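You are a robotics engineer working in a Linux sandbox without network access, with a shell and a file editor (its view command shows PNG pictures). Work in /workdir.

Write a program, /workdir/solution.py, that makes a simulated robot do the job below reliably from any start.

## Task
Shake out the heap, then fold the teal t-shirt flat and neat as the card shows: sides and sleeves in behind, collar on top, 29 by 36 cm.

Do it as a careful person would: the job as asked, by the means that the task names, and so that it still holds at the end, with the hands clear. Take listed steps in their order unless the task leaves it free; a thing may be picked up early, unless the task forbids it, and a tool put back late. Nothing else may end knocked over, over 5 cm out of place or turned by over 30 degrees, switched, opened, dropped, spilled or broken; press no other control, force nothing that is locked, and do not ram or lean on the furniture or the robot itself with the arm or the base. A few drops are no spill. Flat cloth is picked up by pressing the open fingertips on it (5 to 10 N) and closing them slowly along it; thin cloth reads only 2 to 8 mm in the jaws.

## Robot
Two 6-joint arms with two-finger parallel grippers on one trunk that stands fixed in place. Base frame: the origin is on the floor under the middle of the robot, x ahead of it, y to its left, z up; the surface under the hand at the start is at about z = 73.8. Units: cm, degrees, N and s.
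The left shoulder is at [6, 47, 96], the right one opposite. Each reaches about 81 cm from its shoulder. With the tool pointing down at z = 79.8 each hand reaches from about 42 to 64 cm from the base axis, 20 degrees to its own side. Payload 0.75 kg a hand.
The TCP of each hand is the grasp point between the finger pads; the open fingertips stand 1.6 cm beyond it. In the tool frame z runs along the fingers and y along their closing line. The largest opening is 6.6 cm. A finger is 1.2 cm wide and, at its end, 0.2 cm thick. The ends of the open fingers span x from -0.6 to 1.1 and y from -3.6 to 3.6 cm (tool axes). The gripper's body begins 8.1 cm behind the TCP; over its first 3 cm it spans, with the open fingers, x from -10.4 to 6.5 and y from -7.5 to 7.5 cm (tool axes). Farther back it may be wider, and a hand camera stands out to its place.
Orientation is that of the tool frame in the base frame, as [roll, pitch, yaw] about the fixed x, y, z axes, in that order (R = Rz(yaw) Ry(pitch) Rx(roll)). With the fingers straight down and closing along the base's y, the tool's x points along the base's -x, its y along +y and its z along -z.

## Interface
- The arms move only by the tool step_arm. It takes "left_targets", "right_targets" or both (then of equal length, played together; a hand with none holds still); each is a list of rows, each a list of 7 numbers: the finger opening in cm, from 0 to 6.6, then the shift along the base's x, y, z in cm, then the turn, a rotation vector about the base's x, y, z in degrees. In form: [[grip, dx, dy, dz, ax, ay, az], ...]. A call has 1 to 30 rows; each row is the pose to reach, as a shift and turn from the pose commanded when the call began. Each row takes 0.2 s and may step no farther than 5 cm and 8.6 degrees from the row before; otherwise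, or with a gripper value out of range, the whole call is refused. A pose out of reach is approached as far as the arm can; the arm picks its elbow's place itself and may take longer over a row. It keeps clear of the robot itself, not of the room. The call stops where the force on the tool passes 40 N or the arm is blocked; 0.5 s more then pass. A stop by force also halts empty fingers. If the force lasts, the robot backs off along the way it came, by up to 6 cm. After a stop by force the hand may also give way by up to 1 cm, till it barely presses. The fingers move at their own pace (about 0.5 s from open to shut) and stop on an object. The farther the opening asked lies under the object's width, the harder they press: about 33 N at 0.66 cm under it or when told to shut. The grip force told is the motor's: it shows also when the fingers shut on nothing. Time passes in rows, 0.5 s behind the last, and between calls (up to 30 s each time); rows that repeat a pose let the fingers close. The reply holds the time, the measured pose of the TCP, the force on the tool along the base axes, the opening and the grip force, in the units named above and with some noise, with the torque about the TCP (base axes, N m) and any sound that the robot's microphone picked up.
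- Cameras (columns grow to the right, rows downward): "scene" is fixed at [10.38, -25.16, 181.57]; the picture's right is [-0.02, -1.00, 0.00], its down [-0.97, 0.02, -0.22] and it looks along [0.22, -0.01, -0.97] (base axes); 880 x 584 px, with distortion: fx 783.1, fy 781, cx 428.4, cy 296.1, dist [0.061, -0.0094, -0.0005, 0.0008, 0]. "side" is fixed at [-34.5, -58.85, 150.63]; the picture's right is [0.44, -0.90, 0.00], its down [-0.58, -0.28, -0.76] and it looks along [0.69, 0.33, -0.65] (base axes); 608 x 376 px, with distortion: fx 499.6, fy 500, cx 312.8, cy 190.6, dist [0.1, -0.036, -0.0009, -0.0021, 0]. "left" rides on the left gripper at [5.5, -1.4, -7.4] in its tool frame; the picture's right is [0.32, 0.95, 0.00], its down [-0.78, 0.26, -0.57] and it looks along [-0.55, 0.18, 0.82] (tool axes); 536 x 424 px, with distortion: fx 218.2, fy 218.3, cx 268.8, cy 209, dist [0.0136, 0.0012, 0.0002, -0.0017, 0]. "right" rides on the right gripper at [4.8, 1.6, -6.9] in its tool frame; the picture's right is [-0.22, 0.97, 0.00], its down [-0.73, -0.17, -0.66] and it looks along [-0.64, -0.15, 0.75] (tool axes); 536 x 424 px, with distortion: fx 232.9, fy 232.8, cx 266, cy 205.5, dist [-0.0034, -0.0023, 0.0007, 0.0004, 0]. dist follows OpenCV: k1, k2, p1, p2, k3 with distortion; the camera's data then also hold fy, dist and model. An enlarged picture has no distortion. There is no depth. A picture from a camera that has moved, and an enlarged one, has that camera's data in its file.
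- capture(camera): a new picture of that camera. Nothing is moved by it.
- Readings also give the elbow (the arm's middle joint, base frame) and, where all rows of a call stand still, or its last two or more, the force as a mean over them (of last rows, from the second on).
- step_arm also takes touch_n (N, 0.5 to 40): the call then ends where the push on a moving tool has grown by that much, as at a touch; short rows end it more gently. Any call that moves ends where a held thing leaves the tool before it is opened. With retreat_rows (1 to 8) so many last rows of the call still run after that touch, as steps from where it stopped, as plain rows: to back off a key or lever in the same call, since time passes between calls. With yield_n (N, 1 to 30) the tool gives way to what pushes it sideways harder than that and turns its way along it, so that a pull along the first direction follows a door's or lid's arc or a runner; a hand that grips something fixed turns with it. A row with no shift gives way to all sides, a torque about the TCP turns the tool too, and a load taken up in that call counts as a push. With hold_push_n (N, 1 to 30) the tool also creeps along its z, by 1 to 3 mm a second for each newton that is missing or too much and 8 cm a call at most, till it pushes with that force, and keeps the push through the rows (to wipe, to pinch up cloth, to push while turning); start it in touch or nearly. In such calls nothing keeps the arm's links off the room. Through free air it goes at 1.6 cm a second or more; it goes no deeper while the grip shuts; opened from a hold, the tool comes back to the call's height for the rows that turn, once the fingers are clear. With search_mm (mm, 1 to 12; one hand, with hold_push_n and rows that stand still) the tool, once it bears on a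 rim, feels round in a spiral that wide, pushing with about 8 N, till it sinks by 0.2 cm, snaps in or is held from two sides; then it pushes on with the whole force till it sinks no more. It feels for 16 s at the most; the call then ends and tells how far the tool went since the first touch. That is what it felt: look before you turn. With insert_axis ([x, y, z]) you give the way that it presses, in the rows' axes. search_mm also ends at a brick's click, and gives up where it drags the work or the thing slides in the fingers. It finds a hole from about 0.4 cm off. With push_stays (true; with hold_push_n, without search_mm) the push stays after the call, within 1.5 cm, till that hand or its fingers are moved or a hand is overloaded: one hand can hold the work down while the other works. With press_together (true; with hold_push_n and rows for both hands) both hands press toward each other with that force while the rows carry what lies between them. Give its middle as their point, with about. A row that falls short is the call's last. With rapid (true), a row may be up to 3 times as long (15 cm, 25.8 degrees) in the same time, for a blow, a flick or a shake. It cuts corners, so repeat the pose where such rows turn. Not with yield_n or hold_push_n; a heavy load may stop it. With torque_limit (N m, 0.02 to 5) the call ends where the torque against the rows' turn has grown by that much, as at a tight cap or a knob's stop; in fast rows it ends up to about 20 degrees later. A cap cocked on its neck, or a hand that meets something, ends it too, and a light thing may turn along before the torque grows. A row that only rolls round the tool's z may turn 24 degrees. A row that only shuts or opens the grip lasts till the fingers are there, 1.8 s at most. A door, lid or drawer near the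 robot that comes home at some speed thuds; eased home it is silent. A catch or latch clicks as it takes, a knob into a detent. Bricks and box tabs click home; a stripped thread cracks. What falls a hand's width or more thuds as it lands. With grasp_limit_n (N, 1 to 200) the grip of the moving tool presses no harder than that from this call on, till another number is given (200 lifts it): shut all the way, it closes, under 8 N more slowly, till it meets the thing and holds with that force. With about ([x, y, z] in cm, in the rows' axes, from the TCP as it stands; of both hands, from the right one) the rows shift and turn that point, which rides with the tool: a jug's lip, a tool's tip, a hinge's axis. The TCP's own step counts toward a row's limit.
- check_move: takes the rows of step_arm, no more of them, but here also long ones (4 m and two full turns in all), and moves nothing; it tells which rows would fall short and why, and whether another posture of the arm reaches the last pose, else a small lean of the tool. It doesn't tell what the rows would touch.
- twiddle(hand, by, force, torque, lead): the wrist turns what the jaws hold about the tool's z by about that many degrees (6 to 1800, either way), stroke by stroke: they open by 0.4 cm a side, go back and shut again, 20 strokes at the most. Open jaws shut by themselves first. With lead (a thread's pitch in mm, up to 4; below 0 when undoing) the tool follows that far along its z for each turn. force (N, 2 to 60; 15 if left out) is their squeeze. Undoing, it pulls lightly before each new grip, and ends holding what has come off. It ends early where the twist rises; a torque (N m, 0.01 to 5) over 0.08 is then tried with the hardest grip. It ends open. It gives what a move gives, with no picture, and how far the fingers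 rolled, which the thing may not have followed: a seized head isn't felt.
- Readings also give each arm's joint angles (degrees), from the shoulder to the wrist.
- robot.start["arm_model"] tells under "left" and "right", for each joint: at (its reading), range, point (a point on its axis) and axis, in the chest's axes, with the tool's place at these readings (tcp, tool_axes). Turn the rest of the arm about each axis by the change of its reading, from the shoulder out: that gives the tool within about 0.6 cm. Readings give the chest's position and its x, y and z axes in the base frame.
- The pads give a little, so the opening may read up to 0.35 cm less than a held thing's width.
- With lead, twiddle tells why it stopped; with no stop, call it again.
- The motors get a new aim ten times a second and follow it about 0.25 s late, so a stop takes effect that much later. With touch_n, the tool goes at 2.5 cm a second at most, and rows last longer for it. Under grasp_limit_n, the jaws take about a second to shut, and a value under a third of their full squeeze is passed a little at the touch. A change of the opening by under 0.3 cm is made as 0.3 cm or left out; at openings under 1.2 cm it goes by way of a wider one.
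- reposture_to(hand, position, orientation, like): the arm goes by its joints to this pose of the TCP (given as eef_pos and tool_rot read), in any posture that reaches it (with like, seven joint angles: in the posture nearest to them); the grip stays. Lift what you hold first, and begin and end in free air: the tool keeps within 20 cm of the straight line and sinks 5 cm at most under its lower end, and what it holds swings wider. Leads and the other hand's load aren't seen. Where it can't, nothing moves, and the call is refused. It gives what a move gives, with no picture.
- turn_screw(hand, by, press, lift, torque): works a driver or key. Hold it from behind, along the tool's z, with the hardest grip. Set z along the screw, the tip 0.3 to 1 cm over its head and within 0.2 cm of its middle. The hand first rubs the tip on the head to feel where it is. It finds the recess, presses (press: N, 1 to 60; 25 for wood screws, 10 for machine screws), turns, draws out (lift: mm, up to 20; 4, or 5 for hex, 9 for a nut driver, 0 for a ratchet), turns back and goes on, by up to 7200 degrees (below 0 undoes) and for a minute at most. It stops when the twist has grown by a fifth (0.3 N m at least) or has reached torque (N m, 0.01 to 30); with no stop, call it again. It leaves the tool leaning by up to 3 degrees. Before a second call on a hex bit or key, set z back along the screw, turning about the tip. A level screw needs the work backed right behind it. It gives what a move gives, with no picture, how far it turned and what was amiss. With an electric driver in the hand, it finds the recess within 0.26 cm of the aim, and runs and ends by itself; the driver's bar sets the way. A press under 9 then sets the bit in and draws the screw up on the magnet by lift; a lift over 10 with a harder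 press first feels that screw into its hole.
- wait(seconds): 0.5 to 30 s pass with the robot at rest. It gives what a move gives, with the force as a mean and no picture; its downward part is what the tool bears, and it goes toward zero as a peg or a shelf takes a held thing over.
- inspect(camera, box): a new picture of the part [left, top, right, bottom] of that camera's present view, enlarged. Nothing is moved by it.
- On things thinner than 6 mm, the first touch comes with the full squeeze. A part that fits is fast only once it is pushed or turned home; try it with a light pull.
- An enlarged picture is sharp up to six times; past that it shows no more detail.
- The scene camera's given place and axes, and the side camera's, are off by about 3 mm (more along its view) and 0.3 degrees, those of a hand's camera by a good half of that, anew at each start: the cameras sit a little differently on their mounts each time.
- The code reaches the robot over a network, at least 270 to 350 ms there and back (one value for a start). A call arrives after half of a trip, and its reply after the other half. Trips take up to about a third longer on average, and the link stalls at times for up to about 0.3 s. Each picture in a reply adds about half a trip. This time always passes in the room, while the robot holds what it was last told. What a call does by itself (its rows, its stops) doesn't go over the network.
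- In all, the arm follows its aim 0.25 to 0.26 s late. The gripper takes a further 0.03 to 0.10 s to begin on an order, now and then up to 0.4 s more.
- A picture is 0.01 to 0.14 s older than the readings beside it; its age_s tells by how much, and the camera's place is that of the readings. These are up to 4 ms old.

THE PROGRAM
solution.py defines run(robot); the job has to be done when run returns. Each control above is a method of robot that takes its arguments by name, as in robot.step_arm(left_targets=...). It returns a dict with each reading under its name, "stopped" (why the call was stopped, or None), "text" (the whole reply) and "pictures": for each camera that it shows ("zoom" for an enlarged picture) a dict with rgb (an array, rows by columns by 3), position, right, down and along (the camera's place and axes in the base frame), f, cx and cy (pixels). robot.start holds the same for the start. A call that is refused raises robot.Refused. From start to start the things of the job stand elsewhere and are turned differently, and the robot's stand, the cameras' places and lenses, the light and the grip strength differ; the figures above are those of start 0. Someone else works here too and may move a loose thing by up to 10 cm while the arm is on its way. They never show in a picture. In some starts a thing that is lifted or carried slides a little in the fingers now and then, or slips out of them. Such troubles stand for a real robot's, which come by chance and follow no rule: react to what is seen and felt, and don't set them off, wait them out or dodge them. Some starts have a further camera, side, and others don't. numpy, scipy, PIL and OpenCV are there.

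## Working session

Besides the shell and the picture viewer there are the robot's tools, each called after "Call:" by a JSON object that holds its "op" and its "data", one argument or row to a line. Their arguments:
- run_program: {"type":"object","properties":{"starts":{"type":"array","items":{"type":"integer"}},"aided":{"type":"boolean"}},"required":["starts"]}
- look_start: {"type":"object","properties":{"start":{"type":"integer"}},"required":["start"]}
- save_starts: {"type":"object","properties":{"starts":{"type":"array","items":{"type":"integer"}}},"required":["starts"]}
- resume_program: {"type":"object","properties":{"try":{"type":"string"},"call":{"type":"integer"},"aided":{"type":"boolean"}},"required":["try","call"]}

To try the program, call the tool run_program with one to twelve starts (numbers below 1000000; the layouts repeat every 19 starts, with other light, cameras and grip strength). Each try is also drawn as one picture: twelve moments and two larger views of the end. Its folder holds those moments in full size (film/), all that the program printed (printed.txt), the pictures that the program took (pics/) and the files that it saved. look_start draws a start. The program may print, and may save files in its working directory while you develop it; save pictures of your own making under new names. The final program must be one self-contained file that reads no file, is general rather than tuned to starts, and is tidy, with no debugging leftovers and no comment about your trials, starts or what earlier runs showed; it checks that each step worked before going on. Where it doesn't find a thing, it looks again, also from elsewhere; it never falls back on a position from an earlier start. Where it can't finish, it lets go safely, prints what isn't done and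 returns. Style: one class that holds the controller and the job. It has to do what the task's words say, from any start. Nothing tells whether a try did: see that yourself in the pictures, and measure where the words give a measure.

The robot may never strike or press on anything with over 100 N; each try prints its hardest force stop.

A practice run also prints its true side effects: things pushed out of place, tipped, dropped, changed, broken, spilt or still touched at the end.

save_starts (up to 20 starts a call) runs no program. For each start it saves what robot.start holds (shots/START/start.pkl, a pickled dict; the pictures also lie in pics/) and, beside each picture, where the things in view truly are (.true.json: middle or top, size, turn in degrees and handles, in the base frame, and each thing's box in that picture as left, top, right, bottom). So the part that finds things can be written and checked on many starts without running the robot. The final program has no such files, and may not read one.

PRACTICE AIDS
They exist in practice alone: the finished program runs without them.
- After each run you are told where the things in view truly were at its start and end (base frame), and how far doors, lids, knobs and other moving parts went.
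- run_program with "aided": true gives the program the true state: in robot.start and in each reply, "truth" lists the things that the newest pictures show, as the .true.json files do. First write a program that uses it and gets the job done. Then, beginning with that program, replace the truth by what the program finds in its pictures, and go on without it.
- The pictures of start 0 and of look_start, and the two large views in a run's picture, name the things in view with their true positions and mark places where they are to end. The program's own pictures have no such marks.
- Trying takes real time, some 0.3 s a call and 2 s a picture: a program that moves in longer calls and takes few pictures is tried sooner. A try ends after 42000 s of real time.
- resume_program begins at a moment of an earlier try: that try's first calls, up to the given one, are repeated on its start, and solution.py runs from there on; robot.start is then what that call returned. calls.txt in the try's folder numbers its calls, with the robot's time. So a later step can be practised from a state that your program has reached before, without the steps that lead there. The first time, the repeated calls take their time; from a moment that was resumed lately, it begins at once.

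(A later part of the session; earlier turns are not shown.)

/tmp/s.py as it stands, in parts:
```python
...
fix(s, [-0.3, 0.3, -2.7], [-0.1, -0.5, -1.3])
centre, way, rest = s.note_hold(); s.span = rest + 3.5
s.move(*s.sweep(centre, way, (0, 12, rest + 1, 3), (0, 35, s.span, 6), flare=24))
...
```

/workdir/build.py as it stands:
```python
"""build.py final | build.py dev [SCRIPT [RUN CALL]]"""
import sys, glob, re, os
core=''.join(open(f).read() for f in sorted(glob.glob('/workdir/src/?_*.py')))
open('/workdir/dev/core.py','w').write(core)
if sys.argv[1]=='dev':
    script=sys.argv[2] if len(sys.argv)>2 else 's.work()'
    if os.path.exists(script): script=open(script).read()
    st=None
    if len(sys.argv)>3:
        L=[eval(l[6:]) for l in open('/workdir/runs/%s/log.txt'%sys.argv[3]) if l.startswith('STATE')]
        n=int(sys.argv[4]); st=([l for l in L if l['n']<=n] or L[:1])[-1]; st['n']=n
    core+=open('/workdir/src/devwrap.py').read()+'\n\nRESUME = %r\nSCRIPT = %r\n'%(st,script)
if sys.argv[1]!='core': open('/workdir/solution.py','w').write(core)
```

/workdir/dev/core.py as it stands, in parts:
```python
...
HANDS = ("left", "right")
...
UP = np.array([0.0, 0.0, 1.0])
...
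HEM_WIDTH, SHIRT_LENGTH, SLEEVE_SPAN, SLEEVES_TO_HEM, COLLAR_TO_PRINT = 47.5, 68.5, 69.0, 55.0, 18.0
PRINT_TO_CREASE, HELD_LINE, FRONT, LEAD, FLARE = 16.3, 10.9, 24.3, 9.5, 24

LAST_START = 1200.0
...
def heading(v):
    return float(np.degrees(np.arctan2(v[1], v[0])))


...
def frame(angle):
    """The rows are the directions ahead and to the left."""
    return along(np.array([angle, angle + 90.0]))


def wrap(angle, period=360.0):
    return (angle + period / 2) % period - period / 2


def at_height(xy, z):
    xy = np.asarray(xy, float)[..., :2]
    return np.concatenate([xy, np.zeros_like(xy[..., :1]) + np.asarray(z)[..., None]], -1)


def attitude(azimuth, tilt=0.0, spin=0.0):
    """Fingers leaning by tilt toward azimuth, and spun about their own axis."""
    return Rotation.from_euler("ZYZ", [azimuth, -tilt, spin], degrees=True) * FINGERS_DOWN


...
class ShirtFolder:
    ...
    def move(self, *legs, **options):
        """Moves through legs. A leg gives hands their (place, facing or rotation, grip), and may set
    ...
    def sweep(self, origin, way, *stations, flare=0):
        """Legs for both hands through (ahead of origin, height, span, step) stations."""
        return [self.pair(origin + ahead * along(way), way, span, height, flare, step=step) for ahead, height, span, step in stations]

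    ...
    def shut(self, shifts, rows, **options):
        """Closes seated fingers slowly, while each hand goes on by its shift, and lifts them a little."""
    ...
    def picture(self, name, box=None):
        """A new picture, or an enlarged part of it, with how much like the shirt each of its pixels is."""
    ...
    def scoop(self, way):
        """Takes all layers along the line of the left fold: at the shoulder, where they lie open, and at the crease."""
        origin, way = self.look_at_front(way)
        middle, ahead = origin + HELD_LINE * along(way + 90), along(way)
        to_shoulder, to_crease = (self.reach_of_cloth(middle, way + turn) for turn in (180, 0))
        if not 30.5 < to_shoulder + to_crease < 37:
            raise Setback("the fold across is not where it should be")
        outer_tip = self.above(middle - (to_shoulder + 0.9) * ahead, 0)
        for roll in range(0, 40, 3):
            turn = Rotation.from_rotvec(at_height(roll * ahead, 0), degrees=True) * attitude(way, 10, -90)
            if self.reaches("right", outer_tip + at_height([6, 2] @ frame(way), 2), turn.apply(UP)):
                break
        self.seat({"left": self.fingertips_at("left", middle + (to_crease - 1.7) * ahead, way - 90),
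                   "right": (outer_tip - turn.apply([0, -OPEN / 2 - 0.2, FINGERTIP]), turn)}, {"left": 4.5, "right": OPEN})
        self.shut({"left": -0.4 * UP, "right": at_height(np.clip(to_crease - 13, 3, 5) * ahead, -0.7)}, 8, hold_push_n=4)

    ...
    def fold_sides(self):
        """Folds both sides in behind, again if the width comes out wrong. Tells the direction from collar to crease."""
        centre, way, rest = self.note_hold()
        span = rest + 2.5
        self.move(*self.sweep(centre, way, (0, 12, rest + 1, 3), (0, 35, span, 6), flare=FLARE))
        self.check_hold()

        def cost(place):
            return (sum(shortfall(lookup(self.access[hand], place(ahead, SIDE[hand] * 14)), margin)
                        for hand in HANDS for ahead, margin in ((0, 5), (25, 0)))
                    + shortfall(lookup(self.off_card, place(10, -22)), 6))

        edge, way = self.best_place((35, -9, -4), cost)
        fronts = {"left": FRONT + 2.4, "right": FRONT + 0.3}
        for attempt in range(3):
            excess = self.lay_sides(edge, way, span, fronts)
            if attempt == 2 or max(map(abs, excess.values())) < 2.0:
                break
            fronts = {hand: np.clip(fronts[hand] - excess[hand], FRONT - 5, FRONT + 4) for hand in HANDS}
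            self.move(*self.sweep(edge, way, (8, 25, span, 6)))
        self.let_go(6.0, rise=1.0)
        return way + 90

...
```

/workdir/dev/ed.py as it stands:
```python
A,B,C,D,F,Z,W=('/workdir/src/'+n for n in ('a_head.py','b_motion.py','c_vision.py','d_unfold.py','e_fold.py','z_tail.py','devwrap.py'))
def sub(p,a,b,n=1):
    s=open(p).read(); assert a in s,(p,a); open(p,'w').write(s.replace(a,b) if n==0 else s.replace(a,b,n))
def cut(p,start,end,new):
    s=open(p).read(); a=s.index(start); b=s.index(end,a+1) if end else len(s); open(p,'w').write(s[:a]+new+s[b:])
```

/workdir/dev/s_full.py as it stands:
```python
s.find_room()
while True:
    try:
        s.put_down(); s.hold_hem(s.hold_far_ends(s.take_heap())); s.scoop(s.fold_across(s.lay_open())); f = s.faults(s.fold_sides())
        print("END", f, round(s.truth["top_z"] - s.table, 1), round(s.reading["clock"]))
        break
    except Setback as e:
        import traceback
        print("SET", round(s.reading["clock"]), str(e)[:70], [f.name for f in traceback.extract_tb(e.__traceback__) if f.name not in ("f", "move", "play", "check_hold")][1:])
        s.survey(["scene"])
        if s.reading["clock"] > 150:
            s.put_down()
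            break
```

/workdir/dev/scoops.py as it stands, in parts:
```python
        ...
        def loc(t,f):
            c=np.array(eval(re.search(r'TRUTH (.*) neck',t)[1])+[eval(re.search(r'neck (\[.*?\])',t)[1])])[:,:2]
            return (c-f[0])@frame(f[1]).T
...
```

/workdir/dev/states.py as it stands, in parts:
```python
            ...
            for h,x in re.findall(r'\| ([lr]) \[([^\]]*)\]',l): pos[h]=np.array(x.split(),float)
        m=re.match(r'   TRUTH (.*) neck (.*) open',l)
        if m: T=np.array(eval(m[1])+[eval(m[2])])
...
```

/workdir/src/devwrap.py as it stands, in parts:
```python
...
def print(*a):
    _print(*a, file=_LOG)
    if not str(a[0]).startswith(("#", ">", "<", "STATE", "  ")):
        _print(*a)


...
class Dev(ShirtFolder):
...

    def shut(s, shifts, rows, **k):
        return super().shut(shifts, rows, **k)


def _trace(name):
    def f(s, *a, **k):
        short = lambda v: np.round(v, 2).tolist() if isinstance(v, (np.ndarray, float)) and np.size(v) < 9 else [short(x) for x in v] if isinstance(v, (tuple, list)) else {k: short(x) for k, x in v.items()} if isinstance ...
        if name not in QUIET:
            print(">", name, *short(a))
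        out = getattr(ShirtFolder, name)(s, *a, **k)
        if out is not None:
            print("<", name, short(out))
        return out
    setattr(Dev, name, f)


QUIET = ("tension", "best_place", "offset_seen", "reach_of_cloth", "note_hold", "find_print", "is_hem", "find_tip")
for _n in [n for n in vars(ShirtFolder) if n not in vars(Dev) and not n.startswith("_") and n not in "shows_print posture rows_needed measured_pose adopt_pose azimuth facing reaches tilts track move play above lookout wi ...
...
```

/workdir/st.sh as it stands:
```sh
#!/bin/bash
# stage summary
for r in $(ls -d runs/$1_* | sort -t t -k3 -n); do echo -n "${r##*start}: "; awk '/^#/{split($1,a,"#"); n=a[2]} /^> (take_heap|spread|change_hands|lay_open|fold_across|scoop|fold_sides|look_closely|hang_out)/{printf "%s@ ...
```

View /workdir/view/a.png

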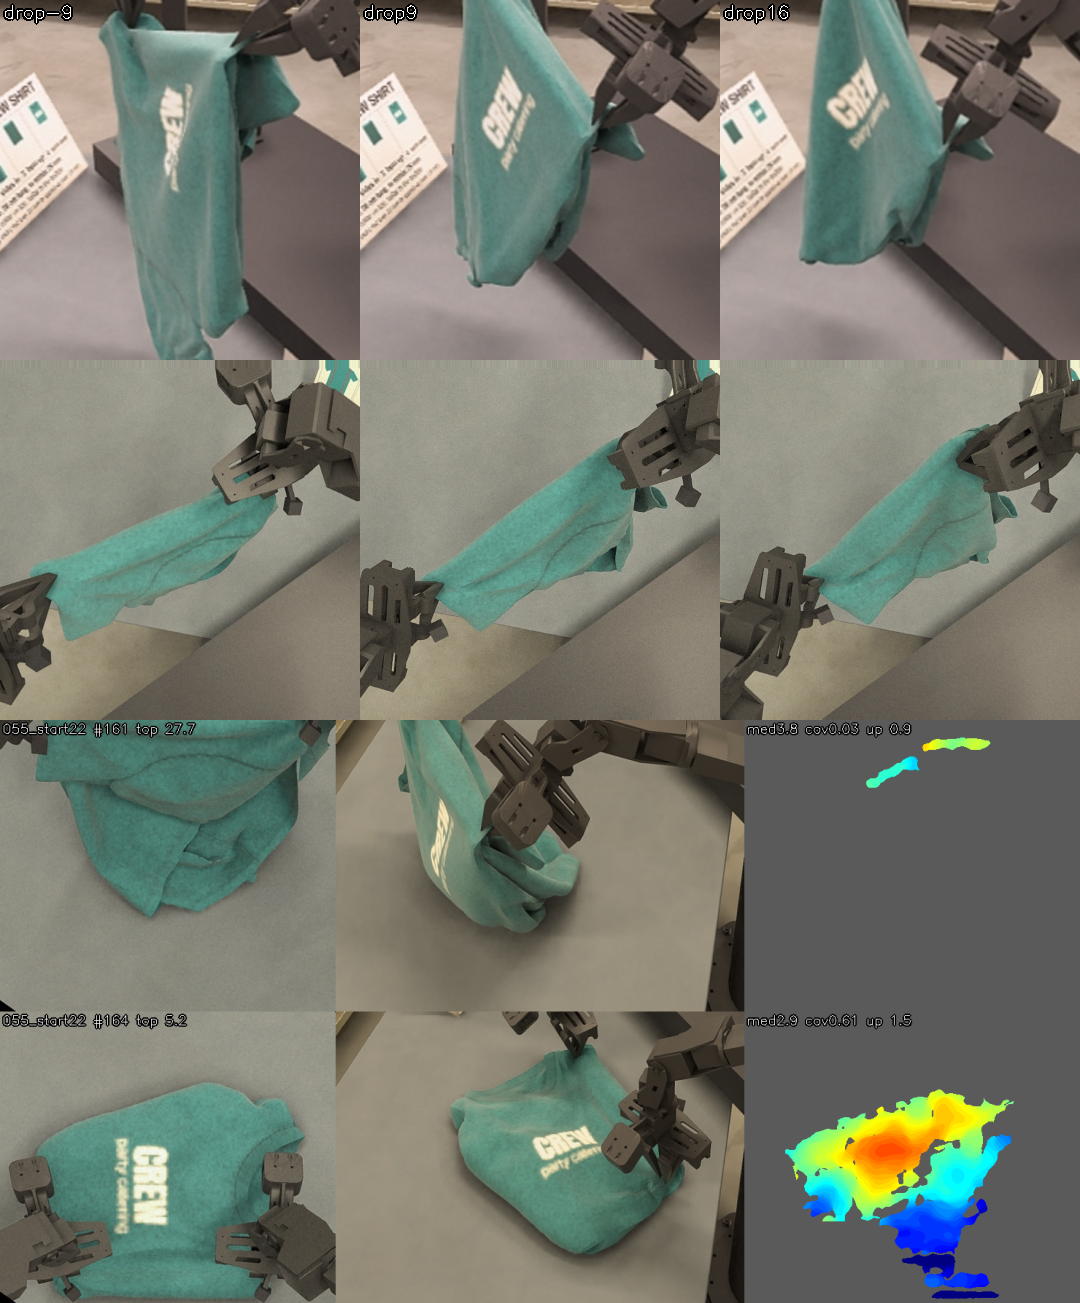

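```bash
cd /workdir && cat dev/crease.py | head -40; python3 dev/crease.py 044 035 034 033 2>&1 | cut -c1-220
```

```text
"""half folds: print-to-crease and print-to-shoulder at several lines, from the debug maps"""
import sys,glob,re; sys.path.insert(0,'/workdir/dev')
from core import *
ims=[]
for P in [p for r in sys.argv[1:] for p in sorted(glob.glob('/workdir/runs/%s_*/'%r))]:
    L=open(P+'log.txt').read().split('\n'); c=re.search(r'PRINT_TO_CREASE.*= ([\d.]+)',open(P+'solution.py').read())[1]
    for i in [i for i,l in enumerate(L) if l.startswith('> scoop')]:
        M=L[i:i+9]; F=[eval(l[13:]) for l in M if l.startswith('< find_print')]
        if not F: continue
        n=int([re.match(r"STATE {'n': (\d+)",l)[1] for l in M if l.startswith('STATE')][0]); im=cv2.imread(P+'dbg_%03d.jpg'%n).astype(int)
        m=(im[...,1]-im[...,2]>25)|((im[...,1]-im[...,0]>70)); m=ndimage.binary_fill_holes(largest(m)); m=ndimage.binary_opening(m,iterations=1)
        o,w=F[0]; pts=(GRID[m]-o)@frame(w).T; f=lambda a,g:g(pts[abs(pts[:,1]-a)<1,0]) if (abs(pts[:,1]-a)<1).any() else 0
        end=[l for l in L[i:] if l.startswith(('END','SET'))][:1]
        print('%-12s c %s crease %4.1f %4.1f %4.1f  tips %5.1f shoulder %5.1f len %4.1f'%(P.split('/')[-2],c,f(-12,max),f(0,max),f(12,max),pts[abs(pts[:,1])<10,0].min(),f(12,min),f(0,max)-pts[abs(pts[:,1])<10,0].min()),*[e[:40] for e in end])
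        g=o+np.moveaxis(np.mgrid[-26:24:.2,-36:36:.2],0,-1)@frame(w); v=cv2.remap(im.astype(np.uint8),((MAP_CORNER-g)*4)[...,::-1].astype(np.float32),None,cv2.INTER_LINEAR); cv2.putText(v,P.split('/')[-2],(3,14),0,.5,(0,0,255),2); ims.append(v)
while len(ims)%5: ims.append(ims[0]*0)
cv2.imwrite('/workdir/view/a.png',np.vstack([np.hstack(ims[i:i+5]) for i in range(0,len(ims),5)]))
044_start14  c 17.4 crease 17.0 16.9 13.0  tips -20.2 shoulder -18.0 len 37.1 END ['a part sticks out by 1.5 cm'] 4.0 
044_start16  c 17.4 crease 17.8 16.9 12.9  tips -20.0 shoulder -17.9 len 36.9 END ['a part sticks out by 1.9 cm'] 4.3 
044_start17  c 17.4 crease 16.7 17.4 18.0  tips -20.5 shoulder -18.4 len 37.9 END ['it is 44.7 cm long', 'its collar i
044_start22  c 17.4 crease 14.7 15.7 16.9  tips -19.8 shoulder -17.7 len 35.4 END ['its collar is 2.1 cm off the middl
044_start34  c 17.4 crease 15.8 16.6 17.3  tips -20.0 shoulder -17.7 len 36.6 END ['it is 41.0 cm long', 'a part stand
044_start9   c 17.4 crease 13.7 14.0 14.5  tips -21.7 shoulder -19.9 len 35.7 END ['a part stands up'] 5.0 381
035_start0   c 15.8 crease 16.0 17.0 17.8  tips -19.9 shoulder -18.5 len 36.9 END [35.  46.7 -0.3  7.2] 5.1 217
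035_start13  c 15.8 crease 12.7 14.0 14.0  tips -21.4 shoulder -20.7 len 35.3 SET 284 stopped in row 4 (left hand): th
035_start2   c 15.8 crease 14.1 14.6 14.8  tips -19.5 shoulder -18.6 len 34.2 END [34.2 34.5 -1.6  2.4] 4.3 408
035_start35  c 15.8 crease 13.8 14.4 14.9  tips -20.6 shoulder -18.1 len 35.0 END [27.1 36.3 -0.3  1.3] 4.6 245
035_start4   c 15.8 crease 16.1 17.4 18.8  tips -19.0 shoulder -15.9 len 36.5 END [29.  44.1 -0.6  0.7] 6.6 300
035_start6   c 15.8 crease 30.1 14.5 15.0  tips -19.9 shoulder -18.9 len 34.5 SET 304 stopped in row 4 (left hand): th
035_start8   c 15.8 crease 14.8 15.2 15.1  tips -19.9 shoulder -17.9 len 35.1 END [32.6 34.8 -1.4  2.4] 5.8 264
033_start12  c 15.4 crease 12.1 12.5 12.8  tips -21.8 shoulder -21.8 len 34.4 END [27.1 36.1 -0.2  0.2] 3.8 285
033_start15  c 15.4 crease 13.6 14.2 15.3  tips -19.4 shoulder -17.3 len 33.7 END [30.7 33.8 -0.3  0.5] 4.2 384
033_start3   c 15.4 crease 13.7 15.0 15.2  tips -19.3 shoulder -17.8 len 34.4 END [30.1 36.5 -2.   0.2] 4.8 352
033_start5   c 15.4 crease 13.8 15.3 16.3  tips -19.7 shoulder -17.1 len 35.0 END [29.9 36.9 -0.6  0.6] 5.4 474
033_start7   c 15.4 crease 15.1 15.3 14.0  tips -20.3 shoulder -17.6 len 35.5 END [27.9 35.9 -1.5  1. ] 5.5 520
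033_start9   c 15.4 crease 13.7 14.3 14.7  tips -20.8 shoulder -20.0 len 35.1 END [29.1 35.7  0.3  0.6] 6.2 324
```

```bash
cd /workdir && cat > dev/skew.py <<'E'
import sys,glob,re,numpy as np
sys.path.insert(0,'/workdir/dev'); from core import *
def pts(t): return np.array(eval(re.search(r'TRUTH (.*) neck',t)[1])+[eval(re.search(r'neck (\[.*?\])',t)[1])])[:,:2]
for P in [p for r in sys.argv[1:] for p in sorted(glob.glob('/workdir/runs/%s_*/'%r))]:
    L=open(P+'log.txt').read().split('\n')
    for i in [i for i,l in enumerate(L) if l.startswith('> scoop')]:
        k=max(j for j in range(i) if L[j].startswith('> fold_across'))
        T0=pts([l for l in L[:k] if 'TRUTH' in l][-1]); F0=eval([l for l in L[:k] if l.startswith('< find_print')][-1][13:])
        M=L[i:i+12]; F=[eval(l[13:]) for l in M if l.startswith('< find_print')]
        if not F: continue
        T=pts([l for l in M if 'TRUTH' in l][0]); a=(T-F[0][0])@frame(F[0][1]).T; o=np.argsort(a[:2,1])
        axis=heading(T0[:2].mean(0)-T0[4]); hold=eval([l for l in L[k:] if l.startswith('< note_hold')][0][12:]); sp=eval(L[k][14:])
        want=wrap(heading(np.subtract(sp['left'][0],sp['right'][0]))-90); sl=wrap(heading(T0[2]-T0[3])-90,180); hm=wrap(heading(T0[0]-T0[1])-90,180)
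        print('%-12s open: axis %5.1f sleeves %5.1f hemline %5.1f print %5.1f want %5.1f hold %5.1f | folded hem mid %4.1f width %4.1f along %5.1f %5.1f neck %4.1f'%(P.split('/')[-2],axis,sl,hm,F0[1],want,hold[1],a[:2,1].mean(),np.ptp(a[:2,1]),*a[o,0],a[4,1]))
E
python3 dev/skew.py 044 035 033
```

```text
044_start14  open: axis   0.3 sleeves  14.0 hemline  16.1 print   9.5 want  10.1 hold  10.3 | folded hem mid -2.2 width 47.2 along -12.1 -14.2 neck -0.0
044_start16  open: axis  12.9 sleeves   3.3 hemline  11.2 print   6.0 want   8.3 hold   8.0 | folded hem mid -2.5 width 43.6 along  -2.4 -16.4 neck  0.9
044_start17  open: axis  -4.4 sleeves  10.2 hemline   8.1 print   9.5 want   9.1 hold  10.1 | folded hem mid  0.4 width 46.1 along -11.7 -10.8 neck  2.3
044_start22  open: axis  16.9 sleeves  16.5 hemline   0.1 print  13.5 want  12.1 hold  12.4 | folded hem mid  3.7 width 47.3 along -16.6 -12.9 neck -0.4
044_start34  open: axis   5.5 sleeves  19.5 hemline   6.0 print  16.5 want  13.6 hold  14.4 | folded hem mid  1.0 width 45.8 along -15.2 -11.3 neck  0.7
044_start9   open: axis  -2.4 sleeves   9.3 hemline  16.8 print   7.5 want   9.1 hold   7.9 | folded hem mid  1.8 width 44.9 along -20.6 -16.1 neck  1.8Traceback (most recent call last):
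  File "/workdir/dev/skew.py", line 13, in <module>
    want=wrap(heading(np.subtract(sp['left'][0],sp['right'][0]))-90); sl=wrap(heading(T0[2]-T0[3])-90,180); hm=wrap(heading(T0[0]-T0[1])-90,180)
                                  ~~^^^^^^^^
TypeError: 'float' object is not subscriptable
```

```bash
cd /workdir && python3 - <<'E'
import sys; sys.path.insert(0,'dev')
from ed import *
sub(A,"= 16.3, 10.9, 24.3, 9.5, 24\n","= 15.8, 10.9, 24.3, 9.5, 24\nBALANCE = 1.4\n")
sub(F,"< 37:","< 36.5:")
sub(F,"attitude(way, 10, -90)","attitude(way, 4, -90)")
sub(F,'''        self.shut({"left": -0.4 * UP, "right": at_height(np.clip(to_crease - 13, 3, 5) * ahead, -0.7)}, 8, hold_push_n=4)''',
'''        # The inner fingers stand still, or move alike, so that both halves are equally long between the hands.
        deeper = np.clip(1.4 * (to_shoulder + to_crease - 33.6), 0, 2.8)
        self.shut({"left": self.turn["left"].apply([0, min(deeper - BALANCE, 1), 0]) - 0.4 * UP,
                   "right": at_height((3.1 + deeper) * ahead, -0.7)}, 8, hold_push_n=4)''')
sub(F,"span = rest + 2.5","span = rest + 3.5")
sub(W,'''    def shut(s, shifts, rows, **k):
        return super().shut(shifts, rows, **k)
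''','''    def shut(s, shifts, rows, **k):
        if k: print("LEFT"); s.picture("left"); s.picture("right")
        super().shut(shifts, rows, **k)
        if k: s.picture("left"); s.picture("right"); print("GRIP", BALANCE, [v.round(1).tolist() for v in shifts.values()], [s.reading[h + "_gripper_width"] for h in HANDS])

    def lay_sides(s, edge, way, span, fronts):
        print("> lay_sides", fronts)
        s.move(*s.sweep(edge, way, (-9, 55, span, 7), flare=FLARE), {"rows": 2})
        s.picture("left"); t = s.truth; L, R = (np.array(s.reading[h + "_eef_pos"]) for h in HANDS)
        loc = lambda p: [*np.round(frame(way) @ (np.array(p) - R)[:2], 1).tolist(), round(p[2] - R[2], 1)]
        if t: print("X hang %.1f" % span, "L", *loc(L), "| hems", *loc(t["own_corners"][0]), ",", *loc(t["own_corners"][1]), "| sleeve", *loc(t["own_corners"][3]))
        s.picture("right")
        with contextlib.suppress(s.robot.Refused):
            if "side" in s.robot.start["pictures"]: s.picture("side")
        out = super().lay_sides(edge, way, span, fronts); print("< lay_sides", out)
        return out
''')
sub('/workdir/dev/s_full.py','> 150','> 230')
E
(echo 'type(s).scoop.__globals__["BALANCE"] = (0.9, 1.8)[int(abs(s.reading["left_eef_pos"][1]) * 100 + 0.5) % 2]'; cat dev/s_full.py) > /tmp/s.py; python3 build.py dev /tmp/s.py && python3 dev/t_dry.py 2>&1 | cut -c1-200 | tail -4
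```

```text
35 [[34.0, -9.0, 82.0], [37.0, 7.0, 79.0], [34.0, -9.0, 82.0], ([40.0, -9.0], -6.0), [[69.75, 30.0], [69.5, -29.25]], ([40.0, -9.0], -6.0), ([40.0, -9.0], -6.0), ([27.0, -10.0], 8.0), ([65.0, -3.0], 1
LEFT
GRIP 1.4 [[-1.1, -0.9, -0.4], [2.9, 1.1, -0.7]] [0.3, 0.3]
0 [[34.0, -9.0, 82.0], [38.0, 5.0, 77.0], [34.0, -9.0, 82.0], ([40.0, -12.0], -6.0), [[69.0, 27.5], [66.5, -41.75]], ([40.0, -12.0], -6.0), ([40.0, -12.0], -6.0), ([27.0, -10.0], 8.0), ([65.0, -4.0], 
```

Call:
{"op": "run_program", "data": {
  "starts": [40,41,42,43,44,45,46,47,48,49,50,51],
  "aided": true
}}

```text
start 40: the program ran to its end; ended at 549 s after 221 calls; force stops 0; side effects: none; picture: runs/056_start40/film.png
truly, at the start (base frame, cm): teal t-shirt middle [36.4, -10.8, 77.7], its own corners (two of the hem, then the upper outer ends) [[43.5, -17.0, 73.7], [34.3, -11.4, 73.5], [51.0, -7.8, 74.5], [37.0, -20.0, 73.4]], the middle of its top edge [31.0, -0.8, 73.8], 12% lying open; folding card middle [38.1, -54.3, 83.1], turned -147.0 degrees
truly, at the end (base frame, cm): teal t-shirt middle [44.5, -3.0, 77.6], its own corners (two of the hem, then the upper outer ends) [[49.9, -10.6, 73.5], [47.0, -5.3, 73.4], [44.5, -16.3, 74.4], [43.9, -9.8, 74.5]], the middle of its top edge [45.3, -8.9, 80.7], 15% lying open; folding card middle [38.1, -54.3, 83.1], turned -147.0 degrees
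SET 534 the hem's corners did not come free ['hold_hem']

start 41: the program ran to its end; ended at 793 s after 365 calls; force stops 0; side effects: none; picture: runs/056_start41/film.png
truly, at the start (base frame, cm): teal t-shirt middle [38.3, -3.2, 78.2], its own corners (two of the hem, then the upper outer ends) [[31.3, 3.0, 74.2], [40.4, -2.7, 74.0], [23.7, -6.1, 75.0], [37.9, 5.9, 74.0]], the middle of its top edge [43.6, -13.3, 74.3], 12% lying open
truly, at the end (base frame, cm): teal t-shirt middle [42.6, -10.2, 75.3], its own corners (two of the hem, then the upper outer ends) [[46.4, -22.8, 74.0], [33.8, -26.2, 74.0], [45.0, -12.2, 75.3], [41.0, -14.5, 74.6]], the middle of its top edge [43.2, -28.1, 74.0], 29% lying open; folding card middle [36.0, -61.6, 83.7], turned -149.0 degrees
LEFT
GRIP 0.9 [[-0.8, -0.4, -0.4], [2.9, 1.1, -0.7]] [0.39, 0.46]
X hang 28.3 L -0.1 26.2 -1.0 | hems 2.1 -2.9 -35.9 , -0.9 -3.8 -7.0 | sleeve 7.9 3.7 -44.0
END ['a part stands up'] 4.8 792

start 42: the program ran to its end; ended at 316 s after 141 calls; force stops 0; side effects: none; picture: runs/056_start42/film.png
truly, at the start (base frame, cm): teal t-shirt middle [35.3, -7.6, 77.9], its own corners (two of the hem, then the upper outer ends) [[28.9, -0.8, 73.9], [37.4, -7.3, 73.7], [20.5, -9.1, 74.7], [35.7, 1.5, 73.7]], the middle of its top edge [39.5, -18.2, 74.0], 12% lying open
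truly, at the end (base frame, cm): teal t-shirt middle [43.1, -7.2, 75.1], its own corners (two of the hem, then the upper outer ends) [[42.1, -16.1, 74.0], [42.8, -19.5, 73.7], [47.7, -10.6, 74.7], [42.0, -15.2, 74.2]], the middle of its top edge [42.6, -26.4, 74.1], 29% lying open; folding card middle [37.4, -63.7, 83.4], turned -142.0 degrees
LEFT
GRIP 0.9 [[0.4, 0.3, -0.4], [4.2, 1.6, -0.7]] [0.38, 0.3]
X hang 30.0 L -0.3 28.8 -0.8 | hems -6.6 7.4 -34.8 , -2.4 3.3 -13.7 | sleeve 4.3 8.0 -44.6
END ['a part stands up'] 5.7 316

start 43: the program ran to its end; ended at 305 s after 150 calls; force stops 0; side effects: none; picture: runs/056_start43/film.png
truly, at the start (base frame, cm): teal t-shirt middle [39.4, -5.8, 80.3], its own corners (two of the hem, then the upper outer ends) [[43.0, -14.2, 75.1], [42.3, -11.2, 75.0], [49.2, -7.9, 77.5], [47.9, -7.7, 75.0]], the middle of its top edge [37.8, -3.1, 83.6], 10% lying open
truly, at the end (base frame, cm): teal t-shirt middle [41.2, -3.9, 76.3], its own corners (two of the hem, then the upper outer ends) [[46.3, -20.1, 75.1], [44.0, -15.1, 75.9], [40.0, -6.5, 75.5], [40.7, -11.4, 75.4]], the middle of its top edge [36.9, -22.1, 75.4], 30% lying open; folding card middle [36.3, -55.1, 84.7], turned -136.0 degrees
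LEFT
GRIP 1.8 [[-1.7, -0.6, -0.4], [2.9, 1.1, -0.7]] [0.47, 0.37]
X hang 28.5 L -1.2 26.7 -1.2 | hems -3.5 0.7 -30.3 , -2.6 4.0 -16.2 | sleeve 3.1 7.0 -43.3
END ['it is 32.5 cm wide', 'a part stands up'] 4.7 305

start 44: the program ran to its end; ended at 456 s after 202 calls; force stops 0; side effects: none; picture: runs/056_start44/film.png
truly, at the start (base frame, cm): teal t-shirt middle [36.5, -3.2, 79.1], its own corners (two of the hem, then the upper outer ends) [[29.5, 3.0, 75.1], [38.6, -2.7, 74.8], [21.9, -6.1, 75.8], [36.1, 5.9, 74.8]], the middle of its top edge [41.8, -13.4, 75.1], 12% lying open; folding card middle [35.0, -49.8, 84.5], turned -118.0 degrees
truly, at the end (base frame, cm): teal t-shirt middle [48.6, -5.3, 78.6], its own corners (two of the hem, then the upper outer ends) [[46.4, -12.0, 78.5], [46.7, -13.5, 83.4], [46.7, -8.4, 75.2], [54.7, -7.2, 74.8]], the middle of its top edge [41.8, 1.8, 75.1], 11% lying open; folding card middle [35.0, -49.8, 84.5], turned -118.0 degrees
SET 444 the hem's corners did not come free ['hold_hem']

start 45: the program ran to its end; ended at 457 s after 208 calls; force stops 0; side effects: none; picture: runs/056_start45/film.png
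truly, at the start (base frame, cm): teal t-shirt middle [35.7, -4.6, 80.1], its own corners (two of the hem, then the upper outer ends) [[32.8, 4.1, 74.9], [33.2, 1.0, 74.9], [26.1, -1.7, 77.3], [27.4, -1.9, 74.8]], the middle of its top edge [37.1, -7.4, 83.5], 10% lying open
truly, at the end (base frame, cm): teal t-shirt middle [42.2, -8.2, 75.9], its own corners (two of the hem, then the upper outer ends) [[46.7, -23.7, 74.9], [33.9, -26.0, 74.9], [42.1, -11.9, 75.8], [39.8, -10.7, 74.8]], the middle of its top edge [46.4, -24.6, 76.7], 30% lying open; folding card middle [41.0, -55.3, 84.5], turned -135.0 degrees
SET 108 the shirt's corners lie out of reach ['hold_hem', 'take']
LEFT
GRIP 0.9 [[-0.8, -0.3, -0.4], [2.9, 1.2, -0.7]] [0.55, 0.44]
X hang 28.8 L -0.0 27.5 -1.0 | hems 1.9 -4.7 -34.5 , -3.2 -4.4 -6.9 | sleeve 7.7 8.6 -45.7
END ['it is 32.3 cm wide', 'its collar is 2.1 cm off the middle', 'a part stands up'] 3.6 456

start 46: the program ran to its end; ended at 284 s after 148 calls; force stops 0; side effects: none; picture: runs/056_start46/film.png
truly, at the start (base frame, cm): teal t-shirt middle [36.6, -7.2, 78.2], its own corners (two of the hem, then the upper outer ends) [[29.8, -0.7, 74.2], [38.7, -6.8, 74.0], [21.9, -9.4, 75.0], [36.5, 1.9, 74.0]], the middle of its top edge [41.4, -17.6, 74.3], 12% lying open; folding card middle [32.0, -56.7, 83.7], turned -117.0 degrees
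truly, at the end (base frame, cm): teal t-shirt middle [42.1, -6.5, 75.2], its own corners (two of the hem, then the upper outer ends) [[54.9, -25.6, 74.0], [42.0, -18.6, 74.7], [45.5, -6.4, 75.8], [40.5, -14.9, 74.0]], the middle of its top edge [38.8, -22.8, 74.4], 28% lying open; folding card middle [32.0, -56.7, 83.7], turned -117.0 degrees
LEFT
GRIP 1.8 [[-1.0, -1.5, -0.4], [2.9, 1.0, -0.7]] [0.33, 0.49]
X hang 30.2 L -0.3 28.5 -1.3 | hems 1.5 -7.7 -25.7 , -2.6 -0.1 -16.2 | sleeve 4.6 1.8 -42.5
END ['its collar is 2.8 cm off the middle', 'a part stands up'] 4.8 284

start 47: the program ran to its end; ended at 542 s after 250 calls; force stops 0; side effects: none; picture: runs/056_start47/film.png
truly, at the start (base frame, cm): teal t-shirt middle [34.4, -8.9, 78.2], its own corners (two of the hem, then the upper outer ends) [[41.6, -14.9, 74.2], [32.3, -9.5, 74.0], [48.9, -5.5, 75.0], [35.1, -18.0, 73.9]], the middle of its top edge [28.8, 1.1, 74.3], 12% lying open; folding card middle [32.5, -56.7, 83.6], turned -112.0 degrees
truly, at the end (base frame, cm): teal t-shirt middle [46.5, -4.4, 78.3], its own corners (two of the hem, then the upper outer ends) [[56.3, -0.2, 74.0], [41.6, -3.9, 74.2], [47.8, -10.8, 75.6], [53.3, -7.8, 82.5]], the middle of its top edge [43.9, -8.8, 81.3], 13% lying open; folding card middle [32.5, -56.7, 83.6], turned -112.0 degrees
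SET 102 the shirt's tip was not found ['hold_far_ends', 'take_lowest']
SET 146 the shirt's tip was not found ['hold_far_ends', 'take_lowest']
SET 529 the shirt's tip was not found ['hold_hem', 'hold_far_ends', 'take_lowest']

start 48: the program ran to its end; ended at 562 s after 248 calls; force stops 0; side effects: none; picture: runs/056_start48/film.png
truly, at the start (base frame, cm): teal t-shirt middle [35.3, -8.6, 79.3], its own corners (two of the hem, then the upper outer ends) [[42.1, -15.1, 75.3], [33.2, -9.0, 75.1], [50.0, -6.3, 76.1], [35.4, -17.7, 75.0]], the middle of its top edge [30.4, 1.7, 75.4], 12% lying open; folding card middle [34.9, -60.8, 84.7], turned -154.0 degrees
truly, at the end (base frame, cm): teal t-shirt middle [49.6, -7.3, 75.7], its own corners (two of the hem, then the upper outer ends) [[43.0, -28.9, 75.1], [31.8, 12.9, 75.1], [33.1, 7.3, 79.5], [50.6, -31.3, 75.1]], the middle of its top edge [31.1, -13.9, 75.6], 49% lying open; folding card middle [34.9, -60.8, 84.7], turned -154.0 degrees
SET 559 the fold across is not where it should be ['scoop']

start 49: the program ran to its end; ended at 309 s after 149 calls; force stops 0; side effects: none; picture: runs/056_start49/film.png
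truly, at the start (base frame, cm): teal t-shirt middle [36.4, -8.0, 78.5], its own corners (two of the hem, then the upper outer ends) [[39.0, -16.8, 73.3], [38.7, -13.7, 73.3], [45.9, -11.4, 75.7], [44.7, -11.1, 73.3]], the middle of its top edge [35.2, -5.2, 81.9], 10% lying open
truly, at the end (base frame, cm): teal t-shirt middle [49.4, -11.8, 75.2], its own corners (two of the hem, then the upper outer ends) [[45.7, -21.6, 73.3], [49.0, -21.0, 74.1], [51.5, -11.3, 76.8], [47.0, -18.8, 73.3]], the middle of its top edge [41.4, -29.3, 73.3], 26% lying open; folding card middle [30.9, -59.3, 83.0], turned -139.0 degrees
LEFT
GRIP 1.8 [[0.2, 0.2, -0.4], [4.8, 1.9, -0.7]] [0.24, 0.38]
X hang 29.5 L -0.1 28.3 -1.4 | hems -4.0 5.9 -29.6 , 0.8 3.5 -15.6 | sleeve 3.8 6.0 -40.7
X hang 29.5 L -0.8 28.6 -1.5 | hems -4.5 5.9 -29.5 , -1.4 2.2 -15.8 | sleeve 3.3 3.8 -41.1
END ['a part stands up'] 6.4 309

start 50: the program ran to its end; ended at 318 s after 152 calls; force stops 0; side effects: none; picture: runs/056_start50/film.png
truly, at the start (base frame, cm): teal t-shirt middle [37.6, -0.5, 79.2], its own corners (two of the hem, then the upper outer ends) [[29.9, 4.9, 75.2], [39.6, 0.2, 74.9], [23.4, -5.0, 75.9], [36.1, 8.5, 74.9]], the middle of its top edge [44.0, -9.9, 75.2], 12% lying open; folding card middle [43.3, -54.5, 84.6], turned -144.0 degrees
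truly, at the end (base frame, cm): teal t-shirt middle [41.7, -7.9, 76.0], its own corners (two of the hem, then the upper outer ends) [[40.4, -21.5, 74.9], [27.4, -23.7, 75.0], [40.0, -10.4, 75.7], [37.5, -13.8, 74.9]], the middle of its top edge [45.6, -25.5, 75.0], 30% lying open; folding card middle [43.3, -54.5, 84.6], turned -144.0 degrees
LEFT
GRIP 0.9 [[-0.9, -0.3, -0.4], [2.9, 1.0, -0.7]] [0.36, 0.43]
X hang 27.5 L -0.8 25.7 -1.1 | hems -1.4 -1.1 -41.2 , -2.5 -3.3 -2.3 | sleeve 6.4 5.0 -47.2
END ['it is 31.6 cm wide'] 3.8 318

start 51: the program ran to its end; ended at 299 s after 139 calls; force stops 0; side effects: none; picture: runs/056_start51/film.png
truly, at the start (base frame, cm): teal t-shirt middle [34.3, -8.3, 78.4], its own corners (two of the hem, then the upper outer ends) [[31.8, 0.6, 73.2], [32.1, -2.5, 73.2], [24.8, -4.8, 75.6], [26.1, -5.1, 73.1]], the middle of its top edge [35.5, -11.1, 81.8], 10% lying open; folding card middle [34.4, -60.6, 82.8], turned -146.0 degrees
truly, at the end (base frame, cm): teal t-shirt middle [40.4, -3.0, 74.1], its own corners (two of the hem, then the upper outer ends) [[48.1, -21.7, 73.2], [38.2, -17.6, 73.2], [42.8, -1.9, 73.7], [35.2, -6.7, 73.1]], the middle of its top edge [42.0, -18.8, 73.9], 29% lying open; folding card middle [34.4, -60.6, 82.8], turned -146.0 degrees
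LEFT
GRIP 0.9 [[-0.8, -0.4, -0.4], [2.9, 1.2, -0.7]] [0.53, 0.28]
X hang 29.6 L -1.1 28.1 -0.7 | hems 2.8 -4.7 -30.8 , -1.8 0.2 -13.5 | sleeve 8.4 10.9 -46.2
END ['it is 32.1 cm wide', 'its collar is 2.7 cm off the middle', 'a part stands up'] 4.2 299
```

```bash
cd /workdir; cp -r src src_056; ./st.sh 056
```

```text
40: take_h@5 [39.0] [69.0] [67.5] [78.5] spread@69 hang_o@69 [81.54] [False] spread@85 hang_o@85 [70.51] [False] [80.0] spread@112 hang_o@112 [81.54] [False] spread@128 hang_o@128 [70.51] [False] [73.0] spread@155 hang_o@155 [82.65] [False] spread@172 hang_o@172 [70.51] [False] [76.5] spread@201 hang_o@201 [79.93] [False] SET 
41: take_h@5 [38.0] [74.5] spread@39 hang_o@39 [77.79] [False] spread@55 hang_o@55 [76.5] [True] lay_op@75 hang_o@75 [51.09] change@84 hang_o@97 [51.09] spread@119 hang_o@119 [58.72] [False] spread@137 hang_o@137 [83.0] [False] [68.0] [75.0] spread@179 hang_o@179 [72.19] [False] spread@194 hang_o@194 [59.89] [False] [70.0] [77.0] spread@232 hang_o@232 [80.47] [False] spread@248 hang_o@248 [70.51] [True] hang_o@267 [51.09] spread@289 hang_o@289 [73.38] [True] hang_o@310 [51.09] fold_a@323 scoop@333 fold_s@347 END 
42: take_h@5 [38.5] [71.0] spread@40 hang_o@40 [80.32] [True] lay_op@62 hang_o@62 [51.09] change@71 hang_o@84 [51.09] fold_a@97 scoop@107 fold_s@123 END 
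43: take_h@5 [63.0] [69.5] [73.0] spread@54 hang_o@54 [70.21] [True] lay_op@70 hang_o@70 [47.09] change@78 hang_o@93 [51.09] fold_a@106 scoop@116 fold_s@132 END 
44: take_h@5 [36.5] [71.5] spread@37 hang_o@37 [80.91] [False] spread@56 hang_o@56 [76.5] [False] spread@73 hang_o@73 [76.5] [False] [80.0] spread@103 hang_o@103 [75.15] [False] spread@120 hang_o@120 [83.0] [False] [77.5] spread@153 hang_o@153 [74.66] [False] spread@168 hang_o@168 [76.5] [False] [75.0] SET 
45: take_h@5 [57.5] [74.5] spread@39 hang_o@39 [77.79] [False] SET take_h@53 [64.5] [77.0] spread@88 hang_o@88 [80.47] [False] [83.5] spread@115 hang_o@115 [81.54] [False] spread@133 hang_o@133 [76.5] [True] lay_op@151 hang_o@151 [51.09] fold_a@164 scoop@174 fold_s@190 END 
46: take_h@5 [38.0] [75.0] spread@42 hang_o@42 [78.32] [True] lay_op@64 hang_o@64 [70.81] spread@74 hang_o@74 [75.02] [True] hang_o@93 [51.09] fold_a@106 scoop@116 fold_s@130 END 
47: take_h@5 [46.5] [67.0] [70.5] look_c@51 SET take_h@57 [63.0] look_c@72 SET take_h@78 [58.0] [70.5] [73.5] look_c@121 spread@131 hang_o@131 [76.71] [False] spread@149 hang_o@149 [70.51] [False] [69.0] [75.0] look_c@184 spread@192 hang_o@192 [78.32] [False] spread@210 hang_o@210 [70.51] [False] [70.5] [74.0] look_c@244 SET 
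48: take_h@5 [43.5] [65.5] [74.0] spread@52 hang_o@52 [83.82] [False] spread@71 hang_o@71 [76.5] [True] lay_op@89 hang_o@89 [47.09] change@97 hang_o@110 [47.09] spread@129 hang_o@129 [56.48] [False] spread@145 hang_o@145 [76.5] [False] spread@164 hang_o@164 [59.89] [False] spread@178 hang_o@178 [76.5] [True] hang_o@196 [51.09] change@205 hang_o@218 [55.43] fold_a@232 scoop@244 SET 
49: take_h@5 [74.5] spread@27 hang_o@27 [71.69] [False] [86.0] spread@53 hang_o@53 [81.54] [False] spread@69 hang_o@69 [76.5] [True] lay_op@87 hang_o@87 [47.09] fold_a@99 scoop@109 fold_s@123 END 
50: take_h@5 [30.5] [78.0] spread@39 hang_o@39 [81.54] [False] spread@55 hang_o@55 [76.5] [True] lay_op@73 hang_o@73 [47.09] change@81 hang_o@94 [47.09] fold_a@106 scoop@118 fold_s@134 END 
51: take_h@5 [54.0] [80.5] spread@39 hang_o@39 [81.54] [False] spread@62 hang_o@62 [64.98] [True] lay_op@81 hang_o@81 [47.09] fold_a@93 scoop@105 fold_s@121 END 
```

```bash
cd /workdir; python3 dev/stereo2.py 056 2>/dev/null; grep -h -e '< measure' -e '< relief' -e '< lay_sides' runs/056_*/log.txt | tr '\n' ' '; python3 dev/skew.py 056
```

```text
< lay_sides {'left': np.float64(-0.5999999999998948), 'right': np.float64(-0.6999999999998963)} < measure [29.18, 35.98, 0.83, 0.63] < relief 2.0 < lay_sides {'left': np.float64(-0.19999999999988916), 'right': np.float64(0.6000000000001222)} < measure [29.93, 36.23, -0.68, 0.66] < relief 3.0 < lay_sides {'left': np.float64(1.1368683772161603e-13), 'right': np.float64(0.8000000000001251)} < measure [32.5, 34.96, -1.38, 0.65] < relief 2.1 < lay_sides {'left': np.float64(0.7000000000001236), 'right': np.float64(1.8000000000001393)} < measure [32.27, 34.41, 2.14, 0.26] < relief 3.2 < lay_sides {'left': 0.0, 'right': 0.0} < measure [29.5, 35.75, -2.79, 0.75] < relief 4.2 <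 lay_sides {'left': np.float64(3.1000000000001577), 'right': np.float64(1.3000000000001322)} < lay_sides {'left': np.float64(-0.7999999999998977), 'right': np.float64(0.40000000000011937)} < measure [27.35, 35.03, -1.15, 0.66] < relief 2.6 < lay_sides {'left': np.float64(-0.09999999999988773), 'right': np.float64(-0.4999999999998934)} < measure [31.61, 36.51, 1.84, 0.98] < relief 1.5 < lay_sides {'left': np.float64(-0.19999999999988916), 'right': np.float64(-0.19999999999988916)} < measure [32.12, 35.06, 2.68, 0.71] < relief 4.1 056_start41  open: axis  -0.8 sleeves  16.6 hemline  14.7 print  12.0 want  11.4 hold  11.5 | folded hem mid -2.1 width 44.7 along -17.6 -18.2 neck  0.9
056_start42  open: axis   6.7 sleeves  15.7 hemline  -5.6 print  10.5 want  10.6 hold   9.9 | folded hem mid  1.4 width 46.5 along -15.9 -14.9 neck  1.6
056_start43  open: axis  -5.3 sleeves   9.9 hemline -22.4 print  10.5 want  10.6 hold  10.7 | folded hem mid  1.1 width 44.5 along -18.4 -16.0 neck  2.2
056_start45  open: axis  -6.2 sleeves   8.6 hemline  16.9 print   8.0 want   8.4 hold   6.9 | folded hem mid -1.5 width 45.9 along -17.6 -17.0 neck -1.6
056_start46  open: axis  13.1 sleeves   9.7 hemline  16.7 print   9.5 want  10.2 hold   9.4 | folded hem mid  4.3 width 44.7 along -20.2 -12.2 neck  2.1
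056_start48  open: axis  17.6 sleeves  18.8 hemline  -6.2 print   7.0 want   8.9 hold   8.0 | folded hem mid  7.6 width 42.5 along -15.8  -7.5 neck  5.1
056_start49  open: axis   9.8 sleeves  14.3 hemline  14.9 print   8.5 want   9.6 hold   8.1 | folded hem mid  0.2 width 44.0 along -18.4 -18.2 neck  4.9
056_start50  open: axis  -4.5 sleeves   5.8 hemline  -5.4 print   5.0 want   6.9 hold   6.3 | folded hem mid -5.3 width 45.9 along  -8.3 -18.2 neck -2.5
056_start51  open: axis  10.5 sleeves   0.6 hemline  10.2 print   5.0 want   7.9 hold   8.1 | folded hem mid  2.6 width 45.1 along -20.3 -16.7 neck -0.5
```

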